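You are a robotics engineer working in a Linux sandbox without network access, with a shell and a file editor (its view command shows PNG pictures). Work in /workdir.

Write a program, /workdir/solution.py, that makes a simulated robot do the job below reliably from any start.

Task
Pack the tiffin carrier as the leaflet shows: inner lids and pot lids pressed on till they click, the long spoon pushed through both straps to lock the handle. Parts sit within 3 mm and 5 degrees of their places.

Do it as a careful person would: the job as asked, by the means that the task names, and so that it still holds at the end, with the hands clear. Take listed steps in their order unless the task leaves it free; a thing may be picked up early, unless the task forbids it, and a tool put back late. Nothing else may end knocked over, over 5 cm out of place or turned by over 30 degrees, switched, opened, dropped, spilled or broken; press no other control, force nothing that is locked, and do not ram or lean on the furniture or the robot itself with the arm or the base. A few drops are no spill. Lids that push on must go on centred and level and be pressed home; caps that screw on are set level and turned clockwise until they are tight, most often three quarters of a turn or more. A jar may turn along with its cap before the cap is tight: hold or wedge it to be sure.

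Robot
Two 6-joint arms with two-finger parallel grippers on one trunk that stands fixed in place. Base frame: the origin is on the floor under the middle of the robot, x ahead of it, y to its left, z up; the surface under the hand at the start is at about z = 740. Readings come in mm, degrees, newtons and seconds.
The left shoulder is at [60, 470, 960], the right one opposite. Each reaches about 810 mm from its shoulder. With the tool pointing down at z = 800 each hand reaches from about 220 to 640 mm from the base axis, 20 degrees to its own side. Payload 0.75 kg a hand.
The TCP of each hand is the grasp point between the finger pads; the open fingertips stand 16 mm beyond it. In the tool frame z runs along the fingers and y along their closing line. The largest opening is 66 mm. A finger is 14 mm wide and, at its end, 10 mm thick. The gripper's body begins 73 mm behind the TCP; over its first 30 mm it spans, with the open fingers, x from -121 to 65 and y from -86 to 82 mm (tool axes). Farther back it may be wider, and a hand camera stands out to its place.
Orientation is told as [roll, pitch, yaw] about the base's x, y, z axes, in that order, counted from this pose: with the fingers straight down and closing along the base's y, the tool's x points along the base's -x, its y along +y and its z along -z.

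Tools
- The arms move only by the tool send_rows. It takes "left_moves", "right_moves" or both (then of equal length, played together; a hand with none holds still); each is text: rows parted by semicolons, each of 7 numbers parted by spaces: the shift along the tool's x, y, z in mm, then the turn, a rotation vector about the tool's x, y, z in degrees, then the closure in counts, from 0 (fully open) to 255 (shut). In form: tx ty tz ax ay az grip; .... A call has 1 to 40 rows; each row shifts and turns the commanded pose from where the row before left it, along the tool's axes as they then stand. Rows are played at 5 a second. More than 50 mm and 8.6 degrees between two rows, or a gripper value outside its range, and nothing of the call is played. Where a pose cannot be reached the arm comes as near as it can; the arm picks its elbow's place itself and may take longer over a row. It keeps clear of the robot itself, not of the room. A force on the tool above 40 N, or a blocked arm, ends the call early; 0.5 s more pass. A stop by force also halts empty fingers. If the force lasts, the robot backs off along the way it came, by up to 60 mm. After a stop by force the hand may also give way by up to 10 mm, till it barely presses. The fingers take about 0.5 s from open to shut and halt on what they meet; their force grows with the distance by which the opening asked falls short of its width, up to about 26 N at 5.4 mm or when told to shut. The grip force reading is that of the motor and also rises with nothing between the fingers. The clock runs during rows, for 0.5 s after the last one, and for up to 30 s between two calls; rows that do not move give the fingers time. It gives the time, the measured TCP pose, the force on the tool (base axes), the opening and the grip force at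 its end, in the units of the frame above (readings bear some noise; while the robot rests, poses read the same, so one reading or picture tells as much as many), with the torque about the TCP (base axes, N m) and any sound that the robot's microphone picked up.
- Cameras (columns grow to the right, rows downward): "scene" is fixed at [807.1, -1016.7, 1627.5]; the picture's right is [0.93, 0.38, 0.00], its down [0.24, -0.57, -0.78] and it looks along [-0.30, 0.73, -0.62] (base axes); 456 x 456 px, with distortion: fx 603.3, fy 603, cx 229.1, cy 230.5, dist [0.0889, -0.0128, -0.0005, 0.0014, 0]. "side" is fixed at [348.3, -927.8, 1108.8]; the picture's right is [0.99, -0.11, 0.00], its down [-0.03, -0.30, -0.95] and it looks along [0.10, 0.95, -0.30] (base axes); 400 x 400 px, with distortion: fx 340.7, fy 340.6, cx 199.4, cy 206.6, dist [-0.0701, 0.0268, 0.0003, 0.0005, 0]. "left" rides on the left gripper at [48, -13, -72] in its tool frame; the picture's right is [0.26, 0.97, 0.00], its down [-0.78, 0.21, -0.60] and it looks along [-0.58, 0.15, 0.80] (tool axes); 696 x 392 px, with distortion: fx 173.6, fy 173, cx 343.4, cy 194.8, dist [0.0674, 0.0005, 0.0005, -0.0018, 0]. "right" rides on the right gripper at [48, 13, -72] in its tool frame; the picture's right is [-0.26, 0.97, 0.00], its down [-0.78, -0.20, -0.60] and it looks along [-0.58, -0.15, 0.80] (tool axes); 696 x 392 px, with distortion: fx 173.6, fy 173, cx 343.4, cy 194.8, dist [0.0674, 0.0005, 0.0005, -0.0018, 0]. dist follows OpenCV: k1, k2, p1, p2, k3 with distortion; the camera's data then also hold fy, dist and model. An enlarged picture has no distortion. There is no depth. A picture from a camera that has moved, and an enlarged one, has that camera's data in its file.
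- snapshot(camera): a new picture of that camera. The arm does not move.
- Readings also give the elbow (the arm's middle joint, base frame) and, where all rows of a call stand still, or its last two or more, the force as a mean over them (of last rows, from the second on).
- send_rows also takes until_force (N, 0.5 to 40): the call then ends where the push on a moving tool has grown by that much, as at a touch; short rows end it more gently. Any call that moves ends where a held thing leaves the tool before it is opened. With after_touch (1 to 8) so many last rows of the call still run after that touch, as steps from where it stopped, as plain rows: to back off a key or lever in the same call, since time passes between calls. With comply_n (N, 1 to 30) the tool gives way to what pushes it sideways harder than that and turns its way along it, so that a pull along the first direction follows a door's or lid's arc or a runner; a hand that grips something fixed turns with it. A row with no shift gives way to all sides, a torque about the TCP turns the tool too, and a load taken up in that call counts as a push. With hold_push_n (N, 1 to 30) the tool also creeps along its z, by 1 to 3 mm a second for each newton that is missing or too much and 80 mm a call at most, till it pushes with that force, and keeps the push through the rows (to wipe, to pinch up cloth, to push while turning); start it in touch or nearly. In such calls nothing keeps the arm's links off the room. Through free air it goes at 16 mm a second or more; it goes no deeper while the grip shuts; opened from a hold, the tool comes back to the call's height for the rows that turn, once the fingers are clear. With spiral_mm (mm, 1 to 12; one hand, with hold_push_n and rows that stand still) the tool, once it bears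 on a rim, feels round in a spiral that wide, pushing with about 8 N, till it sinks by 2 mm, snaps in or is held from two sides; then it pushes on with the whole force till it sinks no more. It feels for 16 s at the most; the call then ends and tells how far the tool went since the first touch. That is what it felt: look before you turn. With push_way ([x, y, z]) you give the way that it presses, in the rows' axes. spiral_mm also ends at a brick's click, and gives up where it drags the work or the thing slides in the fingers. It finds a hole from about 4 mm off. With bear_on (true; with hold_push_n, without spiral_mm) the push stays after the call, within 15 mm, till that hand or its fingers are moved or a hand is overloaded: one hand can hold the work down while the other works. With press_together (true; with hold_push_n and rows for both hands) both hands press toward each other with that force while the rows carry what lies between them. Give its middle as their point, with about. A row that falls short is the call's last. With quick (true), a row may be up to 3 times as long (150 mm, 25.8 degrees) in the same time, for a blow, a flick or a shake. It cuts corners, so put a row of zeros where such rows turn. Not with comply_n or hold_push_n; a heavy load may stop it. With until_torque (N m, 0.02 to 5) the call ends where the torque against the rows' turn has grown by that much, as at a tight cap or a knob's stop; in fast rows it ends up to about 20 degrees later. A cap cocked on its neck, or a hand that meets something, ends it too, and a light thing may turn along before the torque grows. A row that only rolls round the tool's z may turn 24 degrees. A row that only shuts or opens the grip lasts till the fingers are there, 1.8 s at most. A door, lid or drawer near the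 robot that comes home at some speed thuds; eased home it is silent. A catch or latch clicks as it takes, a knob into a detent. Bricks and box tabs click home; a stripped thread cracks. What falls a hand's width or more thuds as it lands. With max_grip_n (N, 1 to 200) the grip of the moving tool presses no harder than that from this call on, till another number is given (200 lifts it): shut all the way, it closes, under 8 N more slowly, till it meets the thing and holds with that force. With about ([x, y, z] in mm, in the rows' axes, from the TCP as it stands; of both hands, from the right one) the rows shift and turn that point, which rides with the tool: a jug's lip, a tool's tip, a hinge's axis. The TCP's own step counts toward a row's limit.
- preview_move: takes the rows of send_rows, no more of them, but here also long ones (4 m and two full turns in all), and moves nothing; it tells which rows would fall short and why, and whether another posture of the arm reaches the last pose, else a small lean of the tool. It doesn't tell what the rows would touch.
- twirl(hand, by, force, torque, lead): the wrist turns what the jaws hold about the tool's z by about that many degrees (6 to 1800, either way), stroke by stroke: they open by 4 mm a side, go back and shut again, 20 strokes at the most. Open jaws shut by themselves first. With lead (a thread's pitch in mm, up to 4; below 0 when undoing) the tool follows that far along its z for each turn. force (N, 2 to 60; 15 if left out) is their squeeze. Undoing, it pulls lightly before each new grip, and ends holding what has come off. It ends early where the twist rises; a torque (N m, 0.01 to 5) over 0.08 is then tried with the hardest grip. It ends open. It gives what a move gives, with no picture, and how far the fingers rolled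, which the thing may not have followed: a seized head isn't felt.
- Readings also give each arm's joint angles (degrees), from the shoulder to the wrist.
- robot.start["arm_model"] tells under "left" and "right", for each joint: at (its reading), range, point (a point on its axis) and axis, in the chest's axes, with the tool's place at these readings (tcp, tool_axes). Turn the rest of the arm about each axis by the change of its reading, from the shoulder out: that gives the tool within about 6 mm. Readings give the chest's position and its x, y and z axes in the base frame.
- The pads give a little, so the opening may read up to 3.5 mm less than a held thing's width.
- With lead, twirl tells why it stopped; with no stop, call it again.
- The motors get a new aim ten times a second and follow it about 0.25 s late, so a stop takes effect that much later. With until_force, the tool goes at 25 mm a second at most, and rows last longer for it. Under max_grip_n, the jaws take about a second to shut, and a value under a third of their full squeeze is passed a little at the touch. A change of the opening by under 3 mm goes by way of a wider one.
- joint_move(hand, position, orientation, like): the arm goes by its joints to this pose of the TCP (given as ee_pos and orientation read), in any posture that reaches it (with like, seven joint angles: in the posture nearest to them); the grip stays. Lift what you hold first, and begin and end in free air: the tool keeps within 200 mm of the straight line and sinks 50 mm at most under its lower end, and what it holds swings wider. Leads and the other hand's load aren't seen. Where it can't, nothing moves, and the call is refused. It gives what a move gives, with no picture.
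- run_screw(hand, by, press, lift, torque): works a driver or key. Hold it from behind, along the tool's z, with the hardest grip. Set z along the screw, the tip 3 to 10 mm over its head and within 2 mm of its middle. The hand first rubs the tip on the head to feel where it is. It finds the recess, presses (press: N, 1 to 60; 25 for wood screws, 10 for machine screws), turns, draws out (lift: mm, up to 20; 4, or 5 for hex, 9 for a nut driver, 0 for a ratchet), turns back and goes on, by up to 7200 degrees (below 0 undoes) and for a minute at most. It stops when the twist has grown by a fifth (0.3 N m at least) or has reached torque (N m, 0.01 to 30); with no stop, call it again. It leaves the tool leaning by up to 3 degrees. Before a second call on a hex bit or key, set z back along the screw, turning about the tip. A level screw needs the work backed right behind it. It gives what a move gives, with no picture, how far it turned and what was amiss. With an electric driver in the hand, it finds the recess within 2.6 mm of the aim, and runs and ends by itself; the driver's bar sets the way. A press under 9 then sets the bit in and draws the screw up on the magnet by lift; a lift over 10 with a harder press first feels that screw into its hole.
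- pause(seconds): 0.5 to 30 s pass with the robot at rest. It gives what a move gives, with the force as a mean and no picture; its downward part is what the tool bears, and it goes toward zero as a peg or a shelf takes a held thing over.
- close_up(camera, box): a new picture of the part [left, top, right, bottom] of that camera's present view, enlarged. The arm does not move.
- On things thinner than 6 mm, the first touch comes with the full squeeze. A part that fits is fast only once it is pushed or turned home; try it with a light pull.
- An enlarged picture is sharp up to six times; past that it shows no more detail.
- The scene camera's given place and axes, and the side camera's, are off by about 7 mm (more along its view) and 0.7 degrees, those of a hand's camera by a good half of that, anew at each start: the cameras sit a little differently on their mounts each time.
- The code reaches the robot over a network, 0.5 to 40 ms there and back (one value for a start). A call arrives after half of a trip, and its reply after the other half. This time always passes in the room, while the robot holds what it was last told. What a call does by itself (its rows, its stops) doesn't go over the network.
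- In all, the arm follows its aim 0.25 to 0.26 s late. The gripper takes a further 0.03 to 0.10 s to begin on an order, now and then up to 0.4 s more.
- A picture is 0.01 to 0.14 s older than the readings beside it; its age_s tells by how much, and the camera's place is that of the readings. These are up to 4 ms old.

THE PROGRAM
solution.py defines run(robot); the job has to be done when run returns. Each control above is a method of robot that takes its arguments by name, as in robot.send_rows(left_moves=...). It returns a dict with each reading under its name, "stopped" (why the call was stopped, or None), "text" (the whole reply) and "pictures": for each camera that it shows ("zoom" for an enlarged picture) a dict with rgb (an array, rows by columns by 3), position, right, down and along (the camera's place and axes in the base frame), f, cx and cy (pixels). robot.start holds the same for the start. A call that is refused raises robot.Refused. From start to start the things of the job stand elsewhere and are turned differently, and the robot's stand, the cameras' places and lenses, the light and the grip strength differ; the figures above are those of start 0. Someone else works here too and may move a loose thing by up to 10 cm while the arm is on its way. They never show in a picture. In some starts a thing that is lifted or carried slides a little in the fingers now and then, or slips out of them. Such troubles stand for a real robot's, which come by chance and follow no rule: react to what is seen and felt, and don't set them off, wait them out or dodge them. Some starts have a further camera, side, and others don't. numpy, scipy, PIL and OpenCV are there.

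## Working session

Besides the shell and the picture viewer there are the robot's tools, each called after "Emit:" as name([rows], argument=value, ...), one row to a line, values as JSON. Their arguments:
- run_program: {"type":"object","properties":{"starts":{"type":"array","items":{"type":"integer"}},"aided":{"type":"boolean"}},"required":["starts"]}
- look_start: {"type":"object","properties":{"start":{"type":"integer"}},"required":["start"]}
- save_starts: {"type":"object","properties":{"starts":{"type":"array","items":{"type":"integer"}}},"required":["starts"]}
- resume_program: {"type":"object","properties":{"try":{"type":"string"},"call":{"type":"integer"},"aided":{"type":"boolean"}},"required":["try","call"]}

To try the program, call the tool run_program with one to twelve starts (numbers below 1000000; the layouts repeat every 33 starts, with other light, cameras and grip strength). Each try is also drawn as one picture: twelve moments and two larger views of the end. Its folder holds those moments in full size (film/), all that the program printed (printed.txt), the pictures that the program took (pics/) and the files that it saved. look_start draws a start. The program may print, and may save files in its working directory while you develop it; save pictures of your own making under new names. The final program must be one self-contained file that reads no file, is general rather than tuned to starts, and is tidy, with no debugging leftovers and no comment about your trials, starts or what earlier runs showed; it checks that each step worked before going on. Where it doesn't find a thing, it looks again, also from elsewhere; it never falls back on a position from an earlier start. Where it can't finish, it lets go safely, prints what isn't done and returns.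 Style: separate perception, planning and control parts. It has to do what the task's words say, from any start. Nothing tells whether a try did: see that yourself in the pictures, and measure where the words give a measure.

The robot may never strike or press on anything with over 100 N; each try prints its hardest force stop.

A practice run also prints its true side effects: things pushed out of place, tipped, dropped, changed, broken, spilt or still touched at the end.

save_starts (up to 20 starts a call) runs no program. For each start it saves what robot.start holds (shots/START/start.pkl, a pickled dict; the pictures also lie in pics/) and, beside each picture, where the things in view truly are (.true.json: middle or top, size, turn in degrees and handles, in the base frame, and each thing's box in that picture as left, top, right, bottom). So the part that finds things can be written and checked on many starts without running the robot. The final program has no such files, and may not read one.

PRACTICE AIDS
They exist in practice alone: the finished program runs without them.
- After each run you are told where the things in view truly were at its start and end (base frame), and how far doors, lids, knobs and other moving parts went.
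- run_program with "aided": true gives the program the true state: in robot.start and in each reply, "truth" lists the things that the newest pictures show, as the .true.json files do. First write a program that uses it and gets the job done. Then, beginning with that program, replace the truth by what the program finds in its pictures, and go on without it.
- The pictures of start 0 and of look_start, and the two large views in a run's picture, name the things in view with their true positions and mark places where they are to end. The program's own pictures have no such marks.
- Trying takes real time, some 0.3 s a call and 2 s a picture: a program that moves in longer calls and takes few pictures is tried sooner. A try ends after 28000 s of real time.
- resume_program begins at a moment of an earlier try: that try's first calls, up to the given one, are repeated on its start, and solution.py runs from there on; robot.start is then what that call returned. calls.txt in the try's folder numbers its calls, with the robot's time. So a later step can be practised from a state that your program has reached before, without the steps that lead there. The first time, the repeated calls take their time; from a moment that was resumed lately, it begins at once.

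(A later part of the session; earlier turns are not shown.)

View /tmp/m.png

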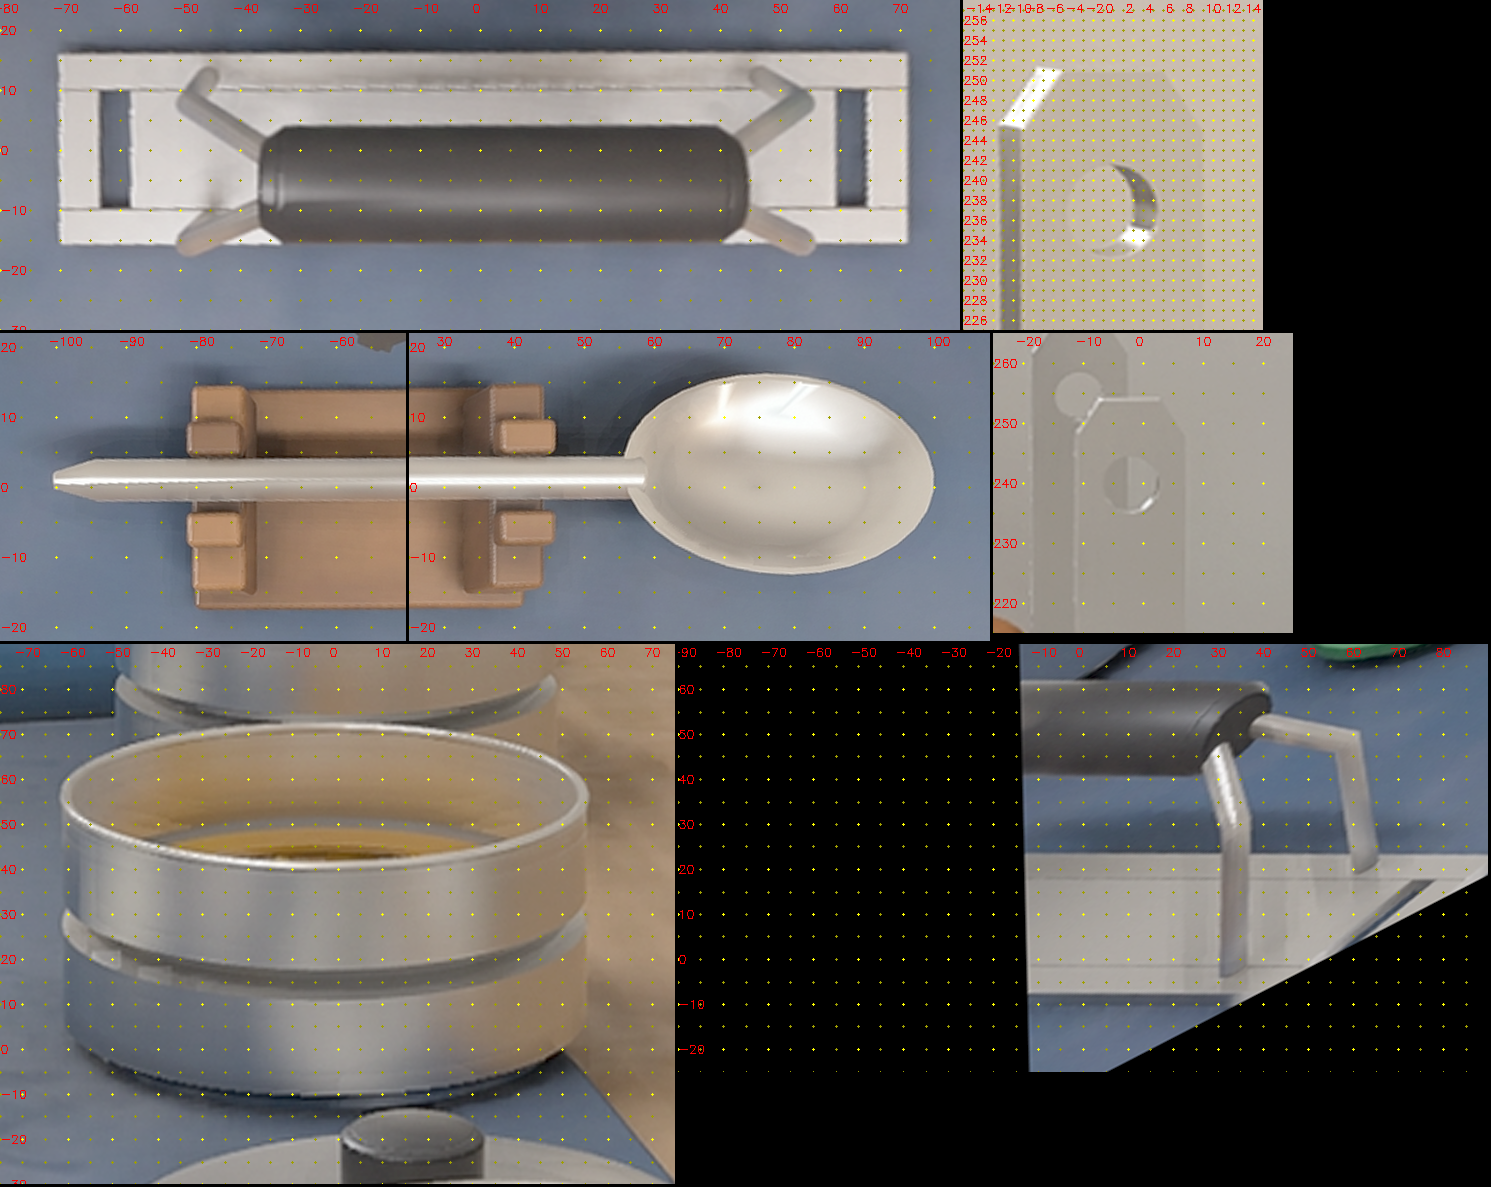

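```bash
cd /workdir; ls dev runs; cat dev/xlib.py; cat dev/kin0.py
```

```text
dev:
calib.pkl
e1.py
e2.py
e3.py
e4.py
e5.py
fit0.py
fric.py
fric2.py
kin0.py
mont.py
rect.py
tab.py
xlib.py

runs:
003_start8
004_start0
005_start0
005_start23
006_start0
006_start17
006_start6
007_start0
008_start0
008_start6
import numpy as np, cv2, pickle, time
from scipy.spatial.transform import Rotation as Rot
R0=np.diag([-1.,1,-1])
def rpy2R(o): return Rot.from_euler('xyz',o,degrees=True).as_matrix()@R0
def R2rpy(R): return Rot.from_matrix(R@R0).as_euler('xyz',degrees=True)
def toolR(heading,tilt,roll=0):
    return Rot.from_euler('z',heading,degrees=True).as_matrix()@Rot.from_euler('y',-tilt,degrees=True).as_matrix()@R0@Rot.from_euler('z',roll,degrees=True).as_matrix()
class X:
    def __init__(s,robot):
        s.r=robot; s.last=robot.start; s.log=[('start',{},s.slim(robot.start))]; s.grip={'left':0,'right':0}
    def slim(s,r):
        return {k:({c:{a:b for a,b in p.items() if a!='rgb'} for c,p in v.items()} if k=='pictures' else v) for k,v in r.items()}
    def call(s,name,**kw):
        t=time.time()
        r=getattr(s.r,name)(**kw)
        s.log.append((name,kw,s.slim(r)))
        s.dt=time.time()-t
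        if 'left_ee_pos' in r: s.last=r
        return r
    def pose(s,h): return np.array(s.last[h+'_ee_pos']),rpy2R(s.last[h+'_orientation'])
    def rows(s,h,p,R,step=40,ang=8,hold=0):
        p0,Ra=s.pose(h)
        w=Rot.from_matrix(Ra.T@R).as_rotvec()
        n=int(max(1,np.ceil(np.linalg.norm(p-p0)/step),np.ceil(np.degrees(np.linalg.norm(w))/ang)))
        out=[]
        for i in range(n):
            Ri=Ra@Rot.from_rotvec(w*i/n).as_matrix()
            out.append([*(Ri.T@(p-p0)/n),*np.degrees(w/n),s.grip[h]])
        return out+[[0]*6+[s.grip[h]]]*hold
    def send(s,h,rows,**kw):
        return s.call('send_rows',**{h+'_moves':';'.join(' '.join('%.3f'%v for v in r[:6])+' %d'%r[6] for r in rows)},**kw)
    def go(s,h,p,R,step=40,hold=0,**kw):
        p=np.array(p,float)
        r=s.send(h,s.rows(h,p,R,step,hold=hold),**kw)
        q,Q=s.pose(h)
        print('go',h,p.round(1),'err',(q-p).round(1),np.degrees(Rot.from_matrix(Q@R.T).as_rotvec()).round(1),'F',r[h+'_force'],r['stopped'],'dt %.2f'%s.dt,'t',r['t'],list(r.get('pictures',{})))
        return r
    def zoom(s,cam,pic,P,k):
        d=np.array(P)-pic['position']
        Rm=np.array([pic['right'],pic['down'],pic['along']])
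        K=np.array([[pic['f'],0,pic['cx']],[0,pic['fy'],pic['cy']],[0,0,1]])
        u,v=cv2.projectPoints((Rm@d)[None],np.zeros(3),np.zeros(3),K,pic['dist'])[0].ravel()
        H,W=pic['rgb'].shape[:2]
        u=np.clip(u,W/k/2,W-W/k/2); v=np.clip(v,H/k/2,H-H/k/2)
        return s.call('close_up',camera=cam,box=[int(u-W/k/2),int(v-H/k/2),int(u+W/k/2),int(v+H/k/2)])
    def save(s): pickle.dump(s.log,open('log.pkl','wb'))
import sys; sys.path.insert(0,'/workdir/dev')
from fit0 import *
L1=np.hypot(300,60); OFF=np.arctan2(60,300); L2=300.; L3=200.
def Rx(a): c,s=np.cos(a),np.sin(a); return np.array([[1,0,0],[0,c,-s],[0,s,c]])
def Ry(a): c,s=np.cos(a),np.sin(a); return np.array([[c,0,s],[0,1,0],[-s,0,c]])
def Rz(a): c,s=np.cos(a),np.sin(a); return np.array([[c,-s,0],[s,c,0],[0,0,1]])
SH={'left':np.array([60,470,960.]),'right':np.array([60,-470,960.])}
def fk(h,q):
    A=Rz(q[0]); e=SH[h]+A@Ry(q[1]+OFF)@[0,0,L1]; B=A@Ry(q[1]+q[2]); w=e+B@[0,0,L2]
    R=B@Rz(q[3])@Ry(q[4])@Rz(q[5]); return w+R@[0,0,L3],R
def ik(h,p,R):
    w=p-R[:,2]*L3-SH[h]; q0=np.arctan2(w[1],w[0]); r=np.hypot(w[0],w[1]); d=np.linalg.norm(w)
    a=np.arccos(np.clip((L1*L1+d*d-L2*L2)/(2*L1*d),-1,1)); b=np.arccos(np.clip((d*d-L1*L1-L2*L2)/(2*L1*L2),-1,1))
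    q1=np.arctan2(r,w[2])-a-OFF; q2=b+OFF
    M=(Rz(q0)@Ry(q1+q2)).T@R
    return np.array([q0,q1,q2,np.arctan2(M[1,2],M[0,2]),np.arccos(M[2,2]),np.arctan2(M[2,1],-M[2,0])])
if __name__=='__main__':
    D=pickle.load(open('dev/calib.pkl','rb'))
    for d in D[:26:3]:
        h=d[1]; r=d[8]; q=ik(h,np.array(r[h+'_ee_pos']),rpy2R(r[h+'_orientation']))
        print(h,np.degrees(q).round(2),np.delete(r[h+'_joint angles'],2), (rpy2R(r[h+'_orientation']).T@(d[7]-r[h+'_ee_pos'])).round(2))
    for run in sorted(set(d[0] for d in D)):
        for h in('left','right'):
            S=[d for d in D if d[0]==run and d[1]==h and d[2]>.5]
            def res(x,pri=True):
                o=[]
                for d in S:
                    r=d[8]; p=np.array(r[h+'_ee_pos']);R=rpy2R(r[h+'_orientation']); q=ik(h,p,R)
                    Rc=R.T@d[6]; tc=R.T@(d[7]-p)
                    p2,R2=fk(h,q+np.radians(x[:6]))
                    Rm=R2@Rot.from_rotvec(x[6:9],degrees=True).as_matrix()@Rc; tm=p2+R2@(tc+x[9:12])+x[12:15]
                    o.append(np.r_[Rot.from_matrix(d[4]@Rm.T).as_rotvec(degrees=True)*4,d[5]-tm])
                if not pri: return np.array(o)/[4,4,4,1,1,1]
                return np.r_[np.ravel(o),x/np.array([3]*6+[.4]*3+[3]*3+[PB]*3)]
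            for PB in (.01,10):
                x=least_squares(res,np.zeros(15)).x
                print(run[-7:],h,x[:6].round(1),x[6:9].round(1),x[9:12].round(1),x[12:].round(1),'rms',np.sqrt((res(x,False)**2).mean(0)).round(2))
```

```bash
cd /workdir; cat dev/fit0.py; cat dev/rect.py; cat dev/tab.py; cat dev/mont.py; cat solution.py | tail -60
```

```text
import sys,glob,json,pickle,os
sys.path.insert(0,'/workdir/dev')
from xlib import *
from scipy.optimize import least_squares
def load(run):
    log=pickle.load(open(run+'/log.pkl','rb'))
    files=sorted(f for f in glob.glob(run+'/pics/*.png') if not os.path.basename(f).startswith('000'))
    out=[];last=log[0][2];k=0
    for n,kw,r in log[1:]:
        if 'left_ee_pos' in r: last=r
        if n in('snapshot','close_up'):
            p=dict(list(r['pictures'].values())[0]); p['rgb']=cv2.imread(files[k])[...,::-1]; p['file']=files[k]; p['cam']=kw['camera']; p['read']=last; p['truth']=r.get('truth'); k+=1
            out.append(p)
    return log,out
def campose(p):
    R=np.array([p['right'],p['down'],p['along']]).T
    u,s,v=np.linalg.svd(R); return u@v,np.array(p['position'],float)
def proj(p,Pc):
    x=Pc[:,0]/Pc[:,2];y=Pc[:,1]/Pc[:,2]
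    if 'dist' in p:
        k1,k2,p1,p2,_=p['dist']; r2=x*x+y*y; g=1+k1*r2+k2*r2*r2
        x,y=x*g+2*p1*x*y+p2*(r2+2*x*x),y*g+p1*(r2+2*y*y)+2*p2*x*y
    return np.stack([p['f']*x+p['cx'],p.get('fy',p['f'])*y+p['cy']],1)
def circle(c,r,n=48):
    a=np.arange(n)*2*np.pi/n
    return np.stack([c[0]+r*np.cos(a),c[1]+r*np.sin(a),np.full(n,c[2])],1),np.stack([-np.sin(a),np.cos(a),0*a],1)
def line(a,b,n):
    a=np.array(a,float);b=np.array(b,float);t=(np.arange(n)+.5)/n
    return a+t[:,None]*(b-a),np.tile((b-a)/np.linalg.norm(b-a),(n,1))
def scene(truth):
    C=[]
    for t in truth:
        c=np.array(t['centre']);n=t['name']
        if t.get('tilt',0): continue
        if 'tier' in n: C.append(circle(c+[0,0,26],57.6)+(1,))
        if n=='inner lid': C.append(circle(c+[0,0,-6],53.5)+(0,))
        if n=='carrier lid': C.append(circle(c+[0,0,-4],58)+(0,))
        if n=='pot lid': C.append(circle(c+[0,0,-2],24.5,24)+(0,))
        if n.endswith(' pot'): C.append(circle(c+[0,0,12],23.6,24)+(1,))
        if n=='blue board':
            q=[c+[sx*175,sy*430,5] for sx,sy in((1,1),(1,-1),(-1,-1),(-1,1))]
            for i in range(4): C.append(line(q[i],q[(i+1)%4],90 if i%2==0 else 40)+(0,))
    return np.vstack([c[0] for c in C]),np.vstack([c[1] for c in C]),np.concatenate([np.full(len(c[0]),c[2]) for c in C])
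def sample(img,uv):
    return cv2.remap(img,uv[...,0].astype(np.float32),uv[...,1].astype(np.float32),cv2.INTER_LINEAR,borderMode=cv2.BORDER_REPLICATE)
def fmask(p):
    m=np.zeros(p['rgb'].shape[:2],np.uint8)
    if p['cam'] in('left','right') and 'dist' in p:
        poly=np.array([[329,158],[405,190],[440,260],[492,392],[105,392],[145,310],[160,250],[225,225]])
        if p['cam']=='left': poly[:,0]=687-poly[:,0]
        cv2.fillPoly(m,[poly],1)
    return m
def fit(p,truth,R=None,t=None,coarse=True):
    if R is None: R,t=campose(p)
    P,Tn,kind=scene(truth)
    lab=cv2.cvtColor(np.ascontiguousarray(p['rgb']).astype(np.float32)/255,cv2.COLOR_RGB2Lab)
    H,W=lab.shape[:2]; m=fmask(p)
    def pr(R,t):
        Pc=(P-t)@R; ok=Pc[:,2]>20; Pc[~ok,2]=20
        uv=proj(p,Pc); d=proj(p,Pc+.1*Tn@R)-uv; d/=np.linalg.norm(d,axis=1)[:,None]+1e-9
        ok&=(uv[:,0]>4)&(uv[:,0]<W-5)&(uv[:,1]>4)&(uv[:,1]<H-5)&(np.hypot(Pc[:,0],Pc[:,1])<2.2*Pc[:,2])
        ok[ok]&=m[uv[ok,1].astype(int),uv[ok,0].astype(int)]==0
        return uv,np.stack([-d[:,1],d[:,0]],1),ok
    if coarse:
        g=cv2.GaussianBlur(lab,(0,0),1.0); gx=cv2.Sobel(g,-1,1,0)/8; gy=cv2.Sobel(g,-1,0,1)/8
        J=np.stack([(gx*gx).sum(2),(gx*gy).sum(2),(gy*gy).sum(2)],2); tr=J[...,0]+J[...,2]
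        O=np.stack([J[...,0]-J[...,2],2*J[...,1]],2)/(tr[...,None]+4); O=cv2.GaussianBlur(O,(0,0),2.5)
        best=(-1e9,None)
        for w in np.stack(np.meshgrid(*[np.arange(-7,7.1,1.4)]*3),-1).reshape(-1,3):
            Rw=Rot.from_rotvec(np.radians(w)).as_matrix()@R
            uv,n,ok=pr(Rw,t); o=sample(O,uv[ok][None])[0]; n=n[ok]
            s=(o[:,0]*(n[:,0]**2-n[:,1]**2)+o[:,1]*2*n[:,0]*n[:,1]).sum()
            if s>best[0]: best=(s,Rw)
        R=best[1]
    g=cv2.GaussianBlur(lab,(0,0),.6)
    for w in (9,7,5,4,3,2,2):
        uv,n,ok=pr(R,t); s=np.arange(-w-1,w+1.01,.25)
        prof=sample(g,uv[ok][:,None]+s[None,:,None]*n[ok][:,None])
        e=np.linalg.norm(prof[:,8:]-prof[:,:-8],axis=2); rid=np.maximum(0,2*prof[:,4:-4,0]-prof[:,8:,0]-prof[:,:-8,0])*2
        e=np.where(kind[ok][:,None]==1,rid,e); ss=s[4:-4]
        k=(e*np.exp(-.5*(ss/w)**2)).argmax(1); good=(e[np.arange(len(k)),k]>4)&(k>0)&(k<len(ss)-1)
        tgt=(uv[ok]+ss[k][:,None]*n[ok])[good]; nn=n[ok][good]; PP=P[ok][good]
        def res(x): return ((proj(p,(PP-t-x[3:])@(Rot.from_rotvec(x[:3]/200).as_matrix()@R))-tgt)*nn).sum(1)
        r=least_squares(res,np.zeros(6),loss='cauchy',f_scale=w/5)
        R=Rot.from_rotvec(r.x[:3]/200).as_matrix()@R; t=t+r.x[3:]
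    uv,n,ok=pr(R,t)
    return R,t,(np.abs(r.fun)<.7).sum()/ok.sum(),ok.sum(),uv[ok]
if __name__=='__main__':
    out=[]
    for run in sys.argv[1:]:
        log,pics=load(run); truth=log[0][2]['truth']
        for p in pics:
            if 'dist' not in p or p['read'][p['cam']+'_grip_width']>1 or p['read'][p['cam']+'_ee_pos'][2]>1085: continue
            h=p['cam'];Rr,tr=campose(p)
            R,t,q,n,uv=fit(p,truth)
            tcp=np.array(p['read'][h+'_ee_pos']); dR=R@Rr.T; dt=dR@(tcp-tr)+t-tcp
            w=Rot.from_matrix(dR).as_rotvec(degrees=True); Rt=rpy2R(p['read'][h+'_orientation'])
            print(os.path.basename(p['file']),'q%.2f'%q,n,'w',w.round(1),'wtool',(Rt.T@w).round(1),'dtcp',dt.round(1),'tool',(Rt.T@dt).round(1),np.delete(p['read'][h+'_joint angles'],2).round().astype(int))
            out.append((run,h,q,n,R,t,Rr,tr,p['read']))
    pickle.dump(out,open('dev/calib.pkl','wb'))
import sys; sys.path.insert(0,'/workdir/dev')
from kin0 import *
TH={'left':([1,-.4,-.3,-2.9,-1.1,-.9],[0,.7,0],[2.2,.1,-4.1],[-7.4,3.7,-3.8]),'right':([.1,.5,-.1,-.8,.3,-3.2],[-.4,-.4,-.1],[1.9,6.4,-2.7],[-1,-.6,.7])}
MO={'left':np.array([48,-13,-72.]),'right':np.array([48,13,-72.])}
def truecam(p):
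    R,t=campose(p); h=p['cam']
    if h not in TH: return R,t
    Rt=rpy2R(p['read'][h+'_orientation']); Rc=Rt.T@R; q=ik(h,t-Rt@MO[h],Rt); dq,w,dt,b=TH[h]
    p2,R2=fk(h,q+np.radians(dq))
    return R2@Rot.from_rotvec(w,degrees=True).as_matrix()@Rc,p2+R2@(MO[h]+dt)+b
def plane(p,O,U,V,ur,vr,s,cam=None,step=5,curves=()):
    R,t=cam or truecam(p); O,U,V=map(np.array,(O,U,V))
    u,v=np.meshgrid(np.arange(ur[0],ur[1],1/s),np.arange(vr[1],vr[0],-1/s))
    uv=proj(p,(O+u.reshape(-1,1)*U+v.reshape(-1,1)*V-t)@R).reshape(*u.shape,2).astype(np.float32)
    im=cv2.remap(np.ascontiguousarray(p['rgb'][...,::-1]),uv[...,0],uv[...,1],cv2.INTER_CUBIC); im=(255*(im/255.)**.7).astype(np.uint8)
    for a in np.arange(np.ceil(ur[0]/step)*step,ur[1],step):
        for b in np.arange(np.ceil(vr[0]/step)*step,vr[1],step):
            cv2.circle(im,(int(round((a-ur[0])*s)),int(round((vr[1]-b)*s))),1,(0,255,255) if a%(2*step)==0 and b%(2*step)==0 else (0,160,160),-1)
        if a%(2*step)==0: cv2.putText(im,'%d'%a,(int((a-ur[0])*s)-8,12),0,.4,(0,0,255),1)
    for b in np.arange(np.ceil(vr[0]/step/2)*step*2,vr[1],step*2): cv2.putText(im,'%d'%b,(0,int((vr[1]-b)*s)+4),0,.4,(0,0,255),1)
    N=np.cross(U,V)
    for P in curves:
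        d=P-t; X=t+d*(((O-t)@N)/(d@N))[:,None]-O
        for x in X: cv2.circle(im,(int(round((x@U-ur[0])*s)),int(round((vr[1]-x@V)*s))),1,(0,0,255),-1)
    return im
def profile(p,C,ur,vr,s,circles=(),cam=None):
    R,t=cam or truecam(p); C=np.array(C,float); d=C-t; d[2]=0; D=np.linalg.norm(d); d/=D
    print('dist %.0f height %.0f'%(D,t[2]-C[2]))
    return plane(p,C,[d[1],-d[0],0],[0,0,1],ur,vr,s,(R,t),curves=[circle(C+[0,0,z],r,int(20+r))[0] for r,z in circles])
def stack(rows,out='/tmp/m.png'):
    R=[]
    for r in rows:
        h=max(i.shape[0] for i in r); R.append(np.hstack([np.pad(i,((0,h-i.shape[0]+3),(0,3),(0,0))) for i in r]))
    w=max(i.shape[1] for i in R); cv2.imwrite(out,np.vstack([np.pad(i,((0,0),(0,w-i.shape[1]),(0,0))) for i in R]))
import json,glob,pickle,collections,numpy as np
T=collections.defaultdict(list)
for s in range(33):
    th={}
    for f in glob.glob(f'shots/{s}/pics/*.true.json'):
        for t in json.load(open(f))['things']:
            th[(t['name'],tuple(t['centre']))]=t
    d=pickle.load(open(f'shots/{s}/start.pkl','rb'))
    print(s,list(d['pictures']),d['pictures']['scene']['position'],d['pictures']['scene']['f'],d['pictures']['scene']['rgb'].shape,d['pictures']['left']['f'],d['pictures']['left']['rgb'].shape,d['left_ee_pos'],d['right_ee_pos'],d['chest position'])
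    for t in th.values(): T[t['name']].append((s,*[int(x) for x in t['centre']],int(t.get('yaw',999)),t.get('tilt')))
for k,v in T.items():
    print(k); print('  ',' '.join(f"{a[0]}:({a[1]},{a[2]},{a[3]},{a[4]},{a[5]})" for a in v))
import sys, cv2, numpy as np
def mont(files, out, cols=4, scale=1.0):
    ims=[cv2.imread(f) for f in files]
    ims=[cv2.resize(i,None,fx=scale,fy=scale,interpolation=cv2.INTER_AREA if scale<1 else cv2.INTER_CUBIC) for i in ims]
    h=max(i.shape[0] for i in ims); w=max(i.shape[1] for i in ims)
    rows=(len(ims)+cols-1)//cols
    M=np.zeros((rows*h,cols*w,3),np.uint8)
    for k,i in enumerate(ims):
        M[(k//cols)*h:(k//cols)*h+i.shape[0],(k%cols)*w:(k%cols)*w+i.shape[1]]=i
    cv2.imwrite(out,M)
if __name__=='__main__':
    mont(sys.argv[4:],sys.argv[1],int(sys.argv[2]),float(sys.argv[3]))
        r=s.send(h,s.rows(h,p,R,step,hold=hold),**kw)
        q,Q=s.pose(h)
        print('go',h,p.round(1),'err',(q-p).round(1),np.degrees(Rot.from_matrix(Q@R.T).as_rotvec()).round(1),'F',r[h+'_force'],r['stopped'],'dt %.2f'%s.dt,'t',r['t'],list(r.get('pictures',{})))
        return r
    def zoom(s,cam,pic,P,k):
        d=np.array(P)-pic['position']
        Rm=np.array([pic['right'],pic['down'],pic['along']])
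        K=np.array([[pic['f'],0,pic['cx']],[0,pic['fy'],pic['cy']],[0,0,1]])
        u,v=cv2.projectPoints((Rm@d)[None],np.zeros(3),np.zeros(3),K,pic['dist'])[0].ravel()
        H,W=pic['rgb'].shape[:2]
        u=np.clip(u,W/k/2,W-W/k/2); v=np.clip(v,H/k/2,H-H/k/2)
        return s.call('close_up',camera=cam,box=[int(u-W/k/2),int(v-H/k/2),int(u+W/k/2),int(v+H/k/2)])
    def save(s): pickle.dump(s.log,open('log.pkl','wb'))
L1=np.hypot(300,60); OFF=np.arctan2(60,300); L2=300.; L3=200.
def Rx(a): c,s=np.cos(a),np.sin(a); return np.array([[1,0,0],[0,c,-s],[0,s,c]])
def Ry(a): c,s=np.cos(a),np.sin(a); return np.array([[c,0,s],[0,1,0],[-s,0,c]])
def Rz(a): c,s=np.cos(a),np.sin(a); return np.array([[c,-s,0],[s,c,0],[0,0,1]])
SH={'left':np.array([60,470,960.]),'right':np.array([60,-470,960.])}
def fk(h,q):
    A=Rz(q[0]); e=SH[h]+A@Ry(q[1]+OFF)@[0,0,L1]; B=A@Ry(q[1]+q[2]); w=e+B@[0,0,L2]
    R=B@Rz(q[3])@Ry(q[4])@Rz(q[5]); return w+R@[0,0,L3],R
def ik(h,p,R):
    w=p-R[:,2]*L3-SH[h]; q0=np.arctan2(w[1],w[0]); r=np.hypot(w[0],w[1]); d=np.linalg.norm(w)
    a=np.arccos(np.clip((L1*L1+d*d-L2*L2)/(2*L1*d),-1,1)); b=np.arccos(np.clip((d*d-L1*L1-L2*L2)/(2*L1*L2),-1,1))
    q1=np.arctan2(r,w[2])-a-OFF; q2=b+OFF
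    M=(Rz(q0)@Ry(q1+q2)).T@R
    return np.array([q0,q1,q2,np.arctan2(M[1,2],M[0,2]),np.arccos(M[2,2]),np.arctan2(M[2,1],-M[2,0])])
def run(robot):
    x=X(robot); h='right'
    x.go('left',[280,330,1090],toolR(-20,0))
    x.go(h,[300,-250,1090],toolR(30,10))
    p=np.array([400,-130,1070.]);R=toolR(30,35)
    r=x.call('joint_move',hand=h,position=p.tolist(),orientation=R2rpy(R).tolist()); print(r['text'][:0],x.dt,r['t'])
    q0=ik(h,p,R); st={'q':q0.copy()}; rec=[]
    def read(tag):
        rec.append((tag,np.degrees(st['q']),np.degrees(ik(h,*x.pose(h))),x.last['t'],x.last[h+'_force'],x.last[h+'_ft_torque']))
    def step(ds,tag):
        rows=[]
        for d in ds:
            a,A=fk(h,st['q']); st['q']=st['q']+np.radians(d); b,B=fk(h,st['q'])
            rows.append([*(A.T@(b-a)),*Rot.from_matrix(A.T@B).as_rotvec(degrees=True),0])
        x.send(h,rows); read(tag)
    def pause(t):
        x.call('pause',seconds=t); read('pause')
    read('jm'); pause(.5); pause(1); pause(3)
    s=np.array([1,1,-1,1,1,1.])
    for d in [.25]*8+[-.25]*14+[.25]*12: step([s*d],'ramp')
    pause(.5); pause(2)
    rng=np.random.default_rng(0)
    for k in range(40):
        tgt=np.degrees(q0)+rng.normal(0,1,6)*np.array([.6,1.2,.9,.8,.8,.8])*(1 if k<25 else 2.)
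        d=tgt-np.degrees(st['q']); n=1 if k<15 else 3
        step([d/n]*n,'rand%d'%n)
        if k%4==0: pause(.5)
    for k in range(4):
        a=np.array([.3,1.2,.6,.3,.4,.3]); seq=[a*f for f in (1.3,-1.1,.9,-.7,.5,-.3,0)]
        d=rng.normal(0,.6,6); ds=[]
        for u,v in zip([-d]+seq[:-1],seq): ds+=[v-u,v*0]
        step(ds,'dither')
    pickle.dump(rec,open('rec.pkl','wb')); x.save()
```

View /workdir/start0/pics/000_scene.png

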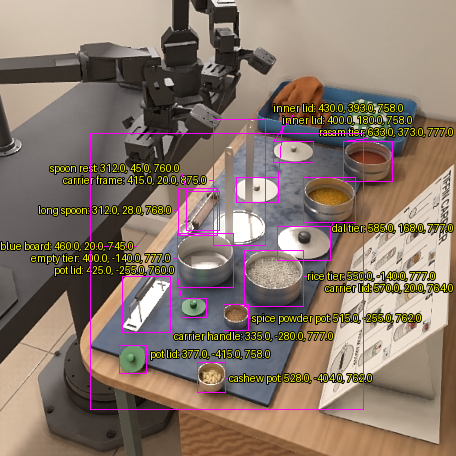

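View /workdir/start0/pics/000_right.png

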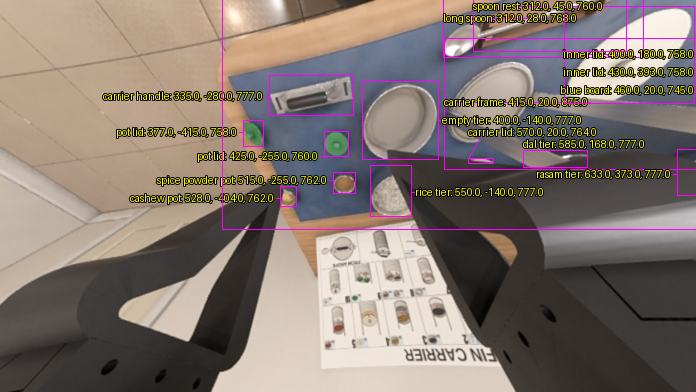

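```bash
cd /workdir; ls runs/005_start0/pics runs/003_start8/pics runs/007_start0/pics; cat shots/0/pics/000_scene.true.json | head -c 6000
```

```text
runs/003_start8/pics:
000_left.json
000_left.png
000_right.json
000_right.png
000_scene.json
000_scene.png
000_side.json
000_side.png
001_zoom.json
001_zoom.png
002_zoom.json
002_zoom.png
003_zoom.json
003_zoom.png
004_zoom.json
004_zoom.png
005_zoom.json
005_zoom.png
006_zoom.json
006_zoom.png

runs/005_start0/pics:
000_left.json
000_left.png
000_right.json
000_right.png
000_scene.json
000_scene.png
000_side.json
000_side.png
003_zoom.json
003_zoom.png
004_zoom.json
004_zoom.png
005_zoom.json
005_zoom.png
006_zoom.json
006_zoom.png
007_zoom.json
007_zoom.png
008_zoom.json
008_zoom.png
009_zoom.json
009_zoom.png
010_zoom.json
010_zoom.png
013_right.json
013_right.png
014_zoom.json
014_zoom.png
015_zoom.json
015_zoom.png
017_right.json
017_right.png
018_zoom.json
018_zoom.png
019_zoom.json
019_zoom.png
020_zoom.json
020_zoom.png
021_zoom.json
021_zoom.png
023_right.json
023_right.png
024_zoom.json
024_zoom.png
025_zoom.json
025_zoom.png
026_zoom.json
026_zoom.png
027_zoom.json
027_zoom.png
028_zoom.json
028_zoom.png
031_left.json
031_left.png
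032_zoom.json
032_zoom.png
033_zoom.json
033_zoom.png
034_zoom.json
034_zoom.png
036_left.json
036_left.png
037_zoom.json
037_zoom.png
038_zoom.json
038_zoom.png

runs/007_start0/pics:
000_left.json
000_left.png
000_right.json
000_right.png
000_scene.json
000_scene.png
000_side.json
000_side.png
006_right.json
006_right.png
007_zoom.json
007_zoom.png
008_zoom.json
008_zoom.png
009_zoom.json
009_zoom.png
011_right.json
011_right.png
012_zoom.json
012_zoom.png
013_zoom.json
013_zoom.png
017_right.json
017_right.png
018_zoom.json
018_zoom.png
020_right.json
020_right.png
021_zoom.json
021_zoom.png
026_left.json
026_left.png
027_zoom.json
027_zoom.png
028_zoom.json
028_zoom.png
030_left.json
030_left.png
031_zoom.json
031_zoom.png
032_zoom.json
032_zoom.png
037_left.json
037_left.png
038_zoom.json
038_zoom.png
042_left.json
042_left.png
043_zoom.json
043_zoom.png
044_zoom.json
044_zoom.png
045_zoom.json
045_zoom.png
049_left.json
049_left.png
050_zoom.json
050_zoom.png
{"time_s": 0.0, "things": [{"name": "carrier frame", "centre": [415.0, 20.0, 875.0], "size": [126.0, 122.0, 250.0], "yaw": -90.0, "tilt": 0, "foot_top_z": [750.0, 1000.0], "box": [213, 119, 265, 245]}, {"name": "rice tier", "centre": [550.0, -140.0, 777.0], "size": [117.0, 117.0, 54.0], "yaw": -90.0, "tilt": 0, "foot_top_z": [750.0, 804.0], "box": [244, 250, 303, 306]}, {"name": "dal tier", "centre": [585.0, 168.0, 777.0], "size": [117.0, 117.0, 54.0], "yaw": 100.0, "tilt": 0, "foot_top_z": [750.0, 804.0], "box": [303, 177, 355, 222]}, {"name": "rasam tier", "centre": [633.0, 373.0, 777.0], "size": [117.0, 117.0, 54.0], "yaw": 9.0, "tilt": 0, "foot_top_z": [750.0, 804.0], "box": [343, 141, 392, 181]}, {"name": "empty tier", "centre": [400.0, -140.0, 777.0], "size": [117.0, 117.0, 54.0], "yaw": -90.0, "tilt": 0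, "foot_top_z": [750.0, 804.0], "box": [177, 233, 233, 287]}, {"name": "spice powder pot", "centre": [515.0, -255.0, 762.0], "size": [49.0, 48.0, 25.0], "yaw": -90.0, "tilt": 0, "foot_top_z": [750.0, 775.0], "box": [223, 304, 248, 330]}, {"name": "cashew pot", "centre": [528.0, -404.0, 762.0], "size": [49.0, 48.0, 25.0], "yaw": 162.0, "tilt": 0, "foot_top_z": [750.0, 775.0], "box": [197, 362, 225, 392]}, {"name": "carrier lid", "centre": [570.0, 20.0, 764.0], "size": [116.0, 116.0, 28.0], "yaw": -90.0, "tilt": 0, "foot_top_z": [750.0, 778.0], "box": [277, 226, 330, 260]}, {"name": "carrier handle", "centre": [335.0, -280.0, 777.0], "size": [142.0, 32.0, 54.0], "yaw": -90.0, "tilt": 0, "foot_top_z": [750.0, 804.0], "box": [122, 276, 170, 332]}, {"name": "long spoon", "centre": [312.0, 28.0, 768.0], "size": [200.0, 30.0, 8.0], "yaw": -90.0, "tilt": 11, "foot_top_z": [761.0, 775.0], "box": [178, 188, 217, 235]}, {"name": "inner lid", "centre": [400.0, 180.0, 758.0], "size": [107.0, 107.0, 17.0], "yaw": -90.0, "tilt": 0, "foot_top_z": [750.0, 767.0], "box": [236, 177, 278, 202]}, {"name": "inner lid", "centre": [430.0, 393.0, 758.0], "size": [107.0, 107.0, 17.0], "yaw": -3.0, "tilt": 0, "foot_top_z": [750.0, 767.0], "box": [273, 141, 313, 162]}, {"name": "pot lid", "centre": [377.0, -415.0, 758.0], "size": [49.0, 49.0, 20.0], "yaw": -106.0, "tilt": 32, "foot_top_z": [734.0, 783.0], "box": [119, 345, 146, 373]}, {"name": "pot lid", "centre": [425.0, -255.0, 760.0], "size": [49.0, 49.0, 20.0], "yaw": -90.0, "tilt": 0, "foot_top_z": [750.0, 770.0], "box": [181, 298, 206, 317]}, {"name": "spoon rest", "centre": [312.0, 45.0, 760.0], "size": [132.0, 34.0, 20.0], "yaw": -90.0, "tilt": 0, "foot_top_z": [750.0, 770.0], "box": [186, 191, 219, 230]}, {"name": "blue board", "centre": [460.0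, 20.0, 745.0], "size": [860.0, 350.0, 10.0], "yaw": -90.0, "tilt": 0, "foot_top_z": [740.0, 750.0], "box": [90, 133, 363, 409]}]}
```

```bash
cd /workdir; python3 - <<'E'
import cv2,numpy as np
fs=['024','025','026','027','028']
ims=[cv2.rotate(cv2.imread(f'runs/005_start0/pics/{f}_zoom.png'),cv2.ROTATE_180) for f in fs]
print([i.shape for i in ims])
ims.append(ims[0]*0)
cv2.imwrite('/tmp/m.png',np.vstack([np.hstack(ims[i:i+2]) for i in (0,2,4)]))
E
```

```text
[(390, 696, 3), (390, 696, 3), (390, 696, 3), (390, 696, 3), (390, 696, 3)]
```

View /tmp/m.png

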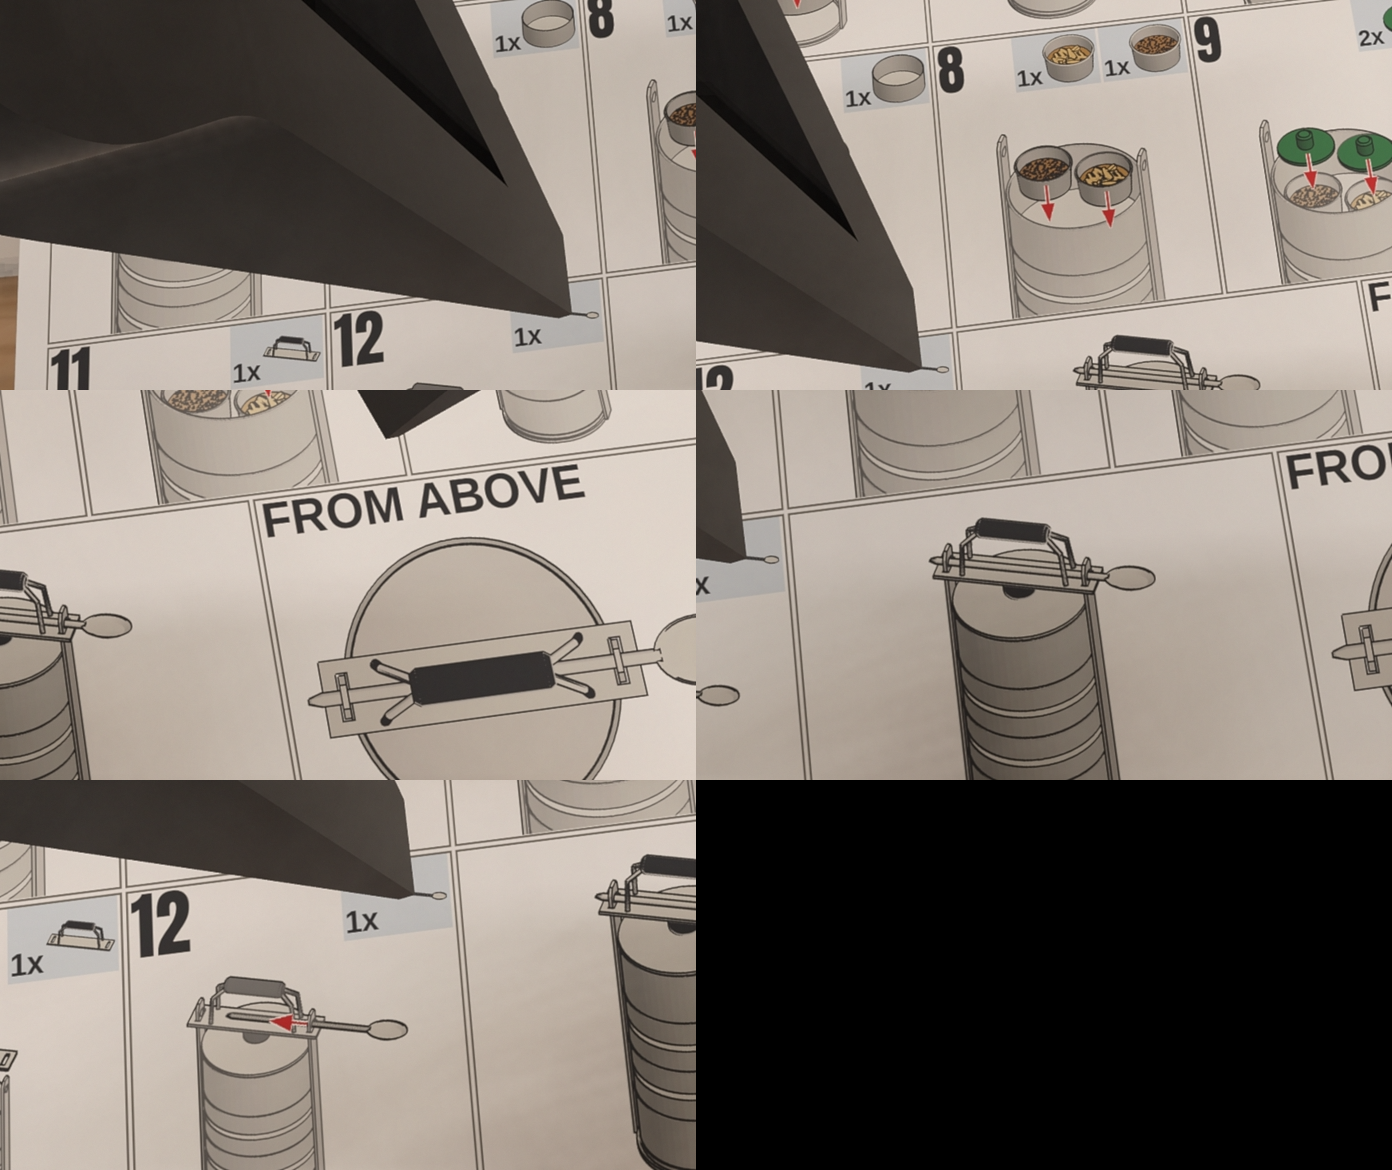

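```bash
cd /workdir; python3 - <<'E'
import cv2,numpy as np,json
a=cv2.rotate(cv2.imread(f'runs/005_start0/pics/026_zoom.png'),cv2.ROTATE_180)
b=cv2.rotate(cv2.imread(f'runs/005_start0/pics/025_zoom.png'),cv2.ROTATE_180)
A=cv2.resize(a[200:380,296:696],None,fx=3.5,fy=3.5,interpolation=cv2.INTER_CUBIC)
B=cv2.resize(b[110:290,285:685],None,fx=3.5,fy=3.5,interpolation=cv2.INTER_CUBIC)
cv2.imwrite('/tmp/m.png',np.vstack([A,B]))
E
```

```text
(no output)
```

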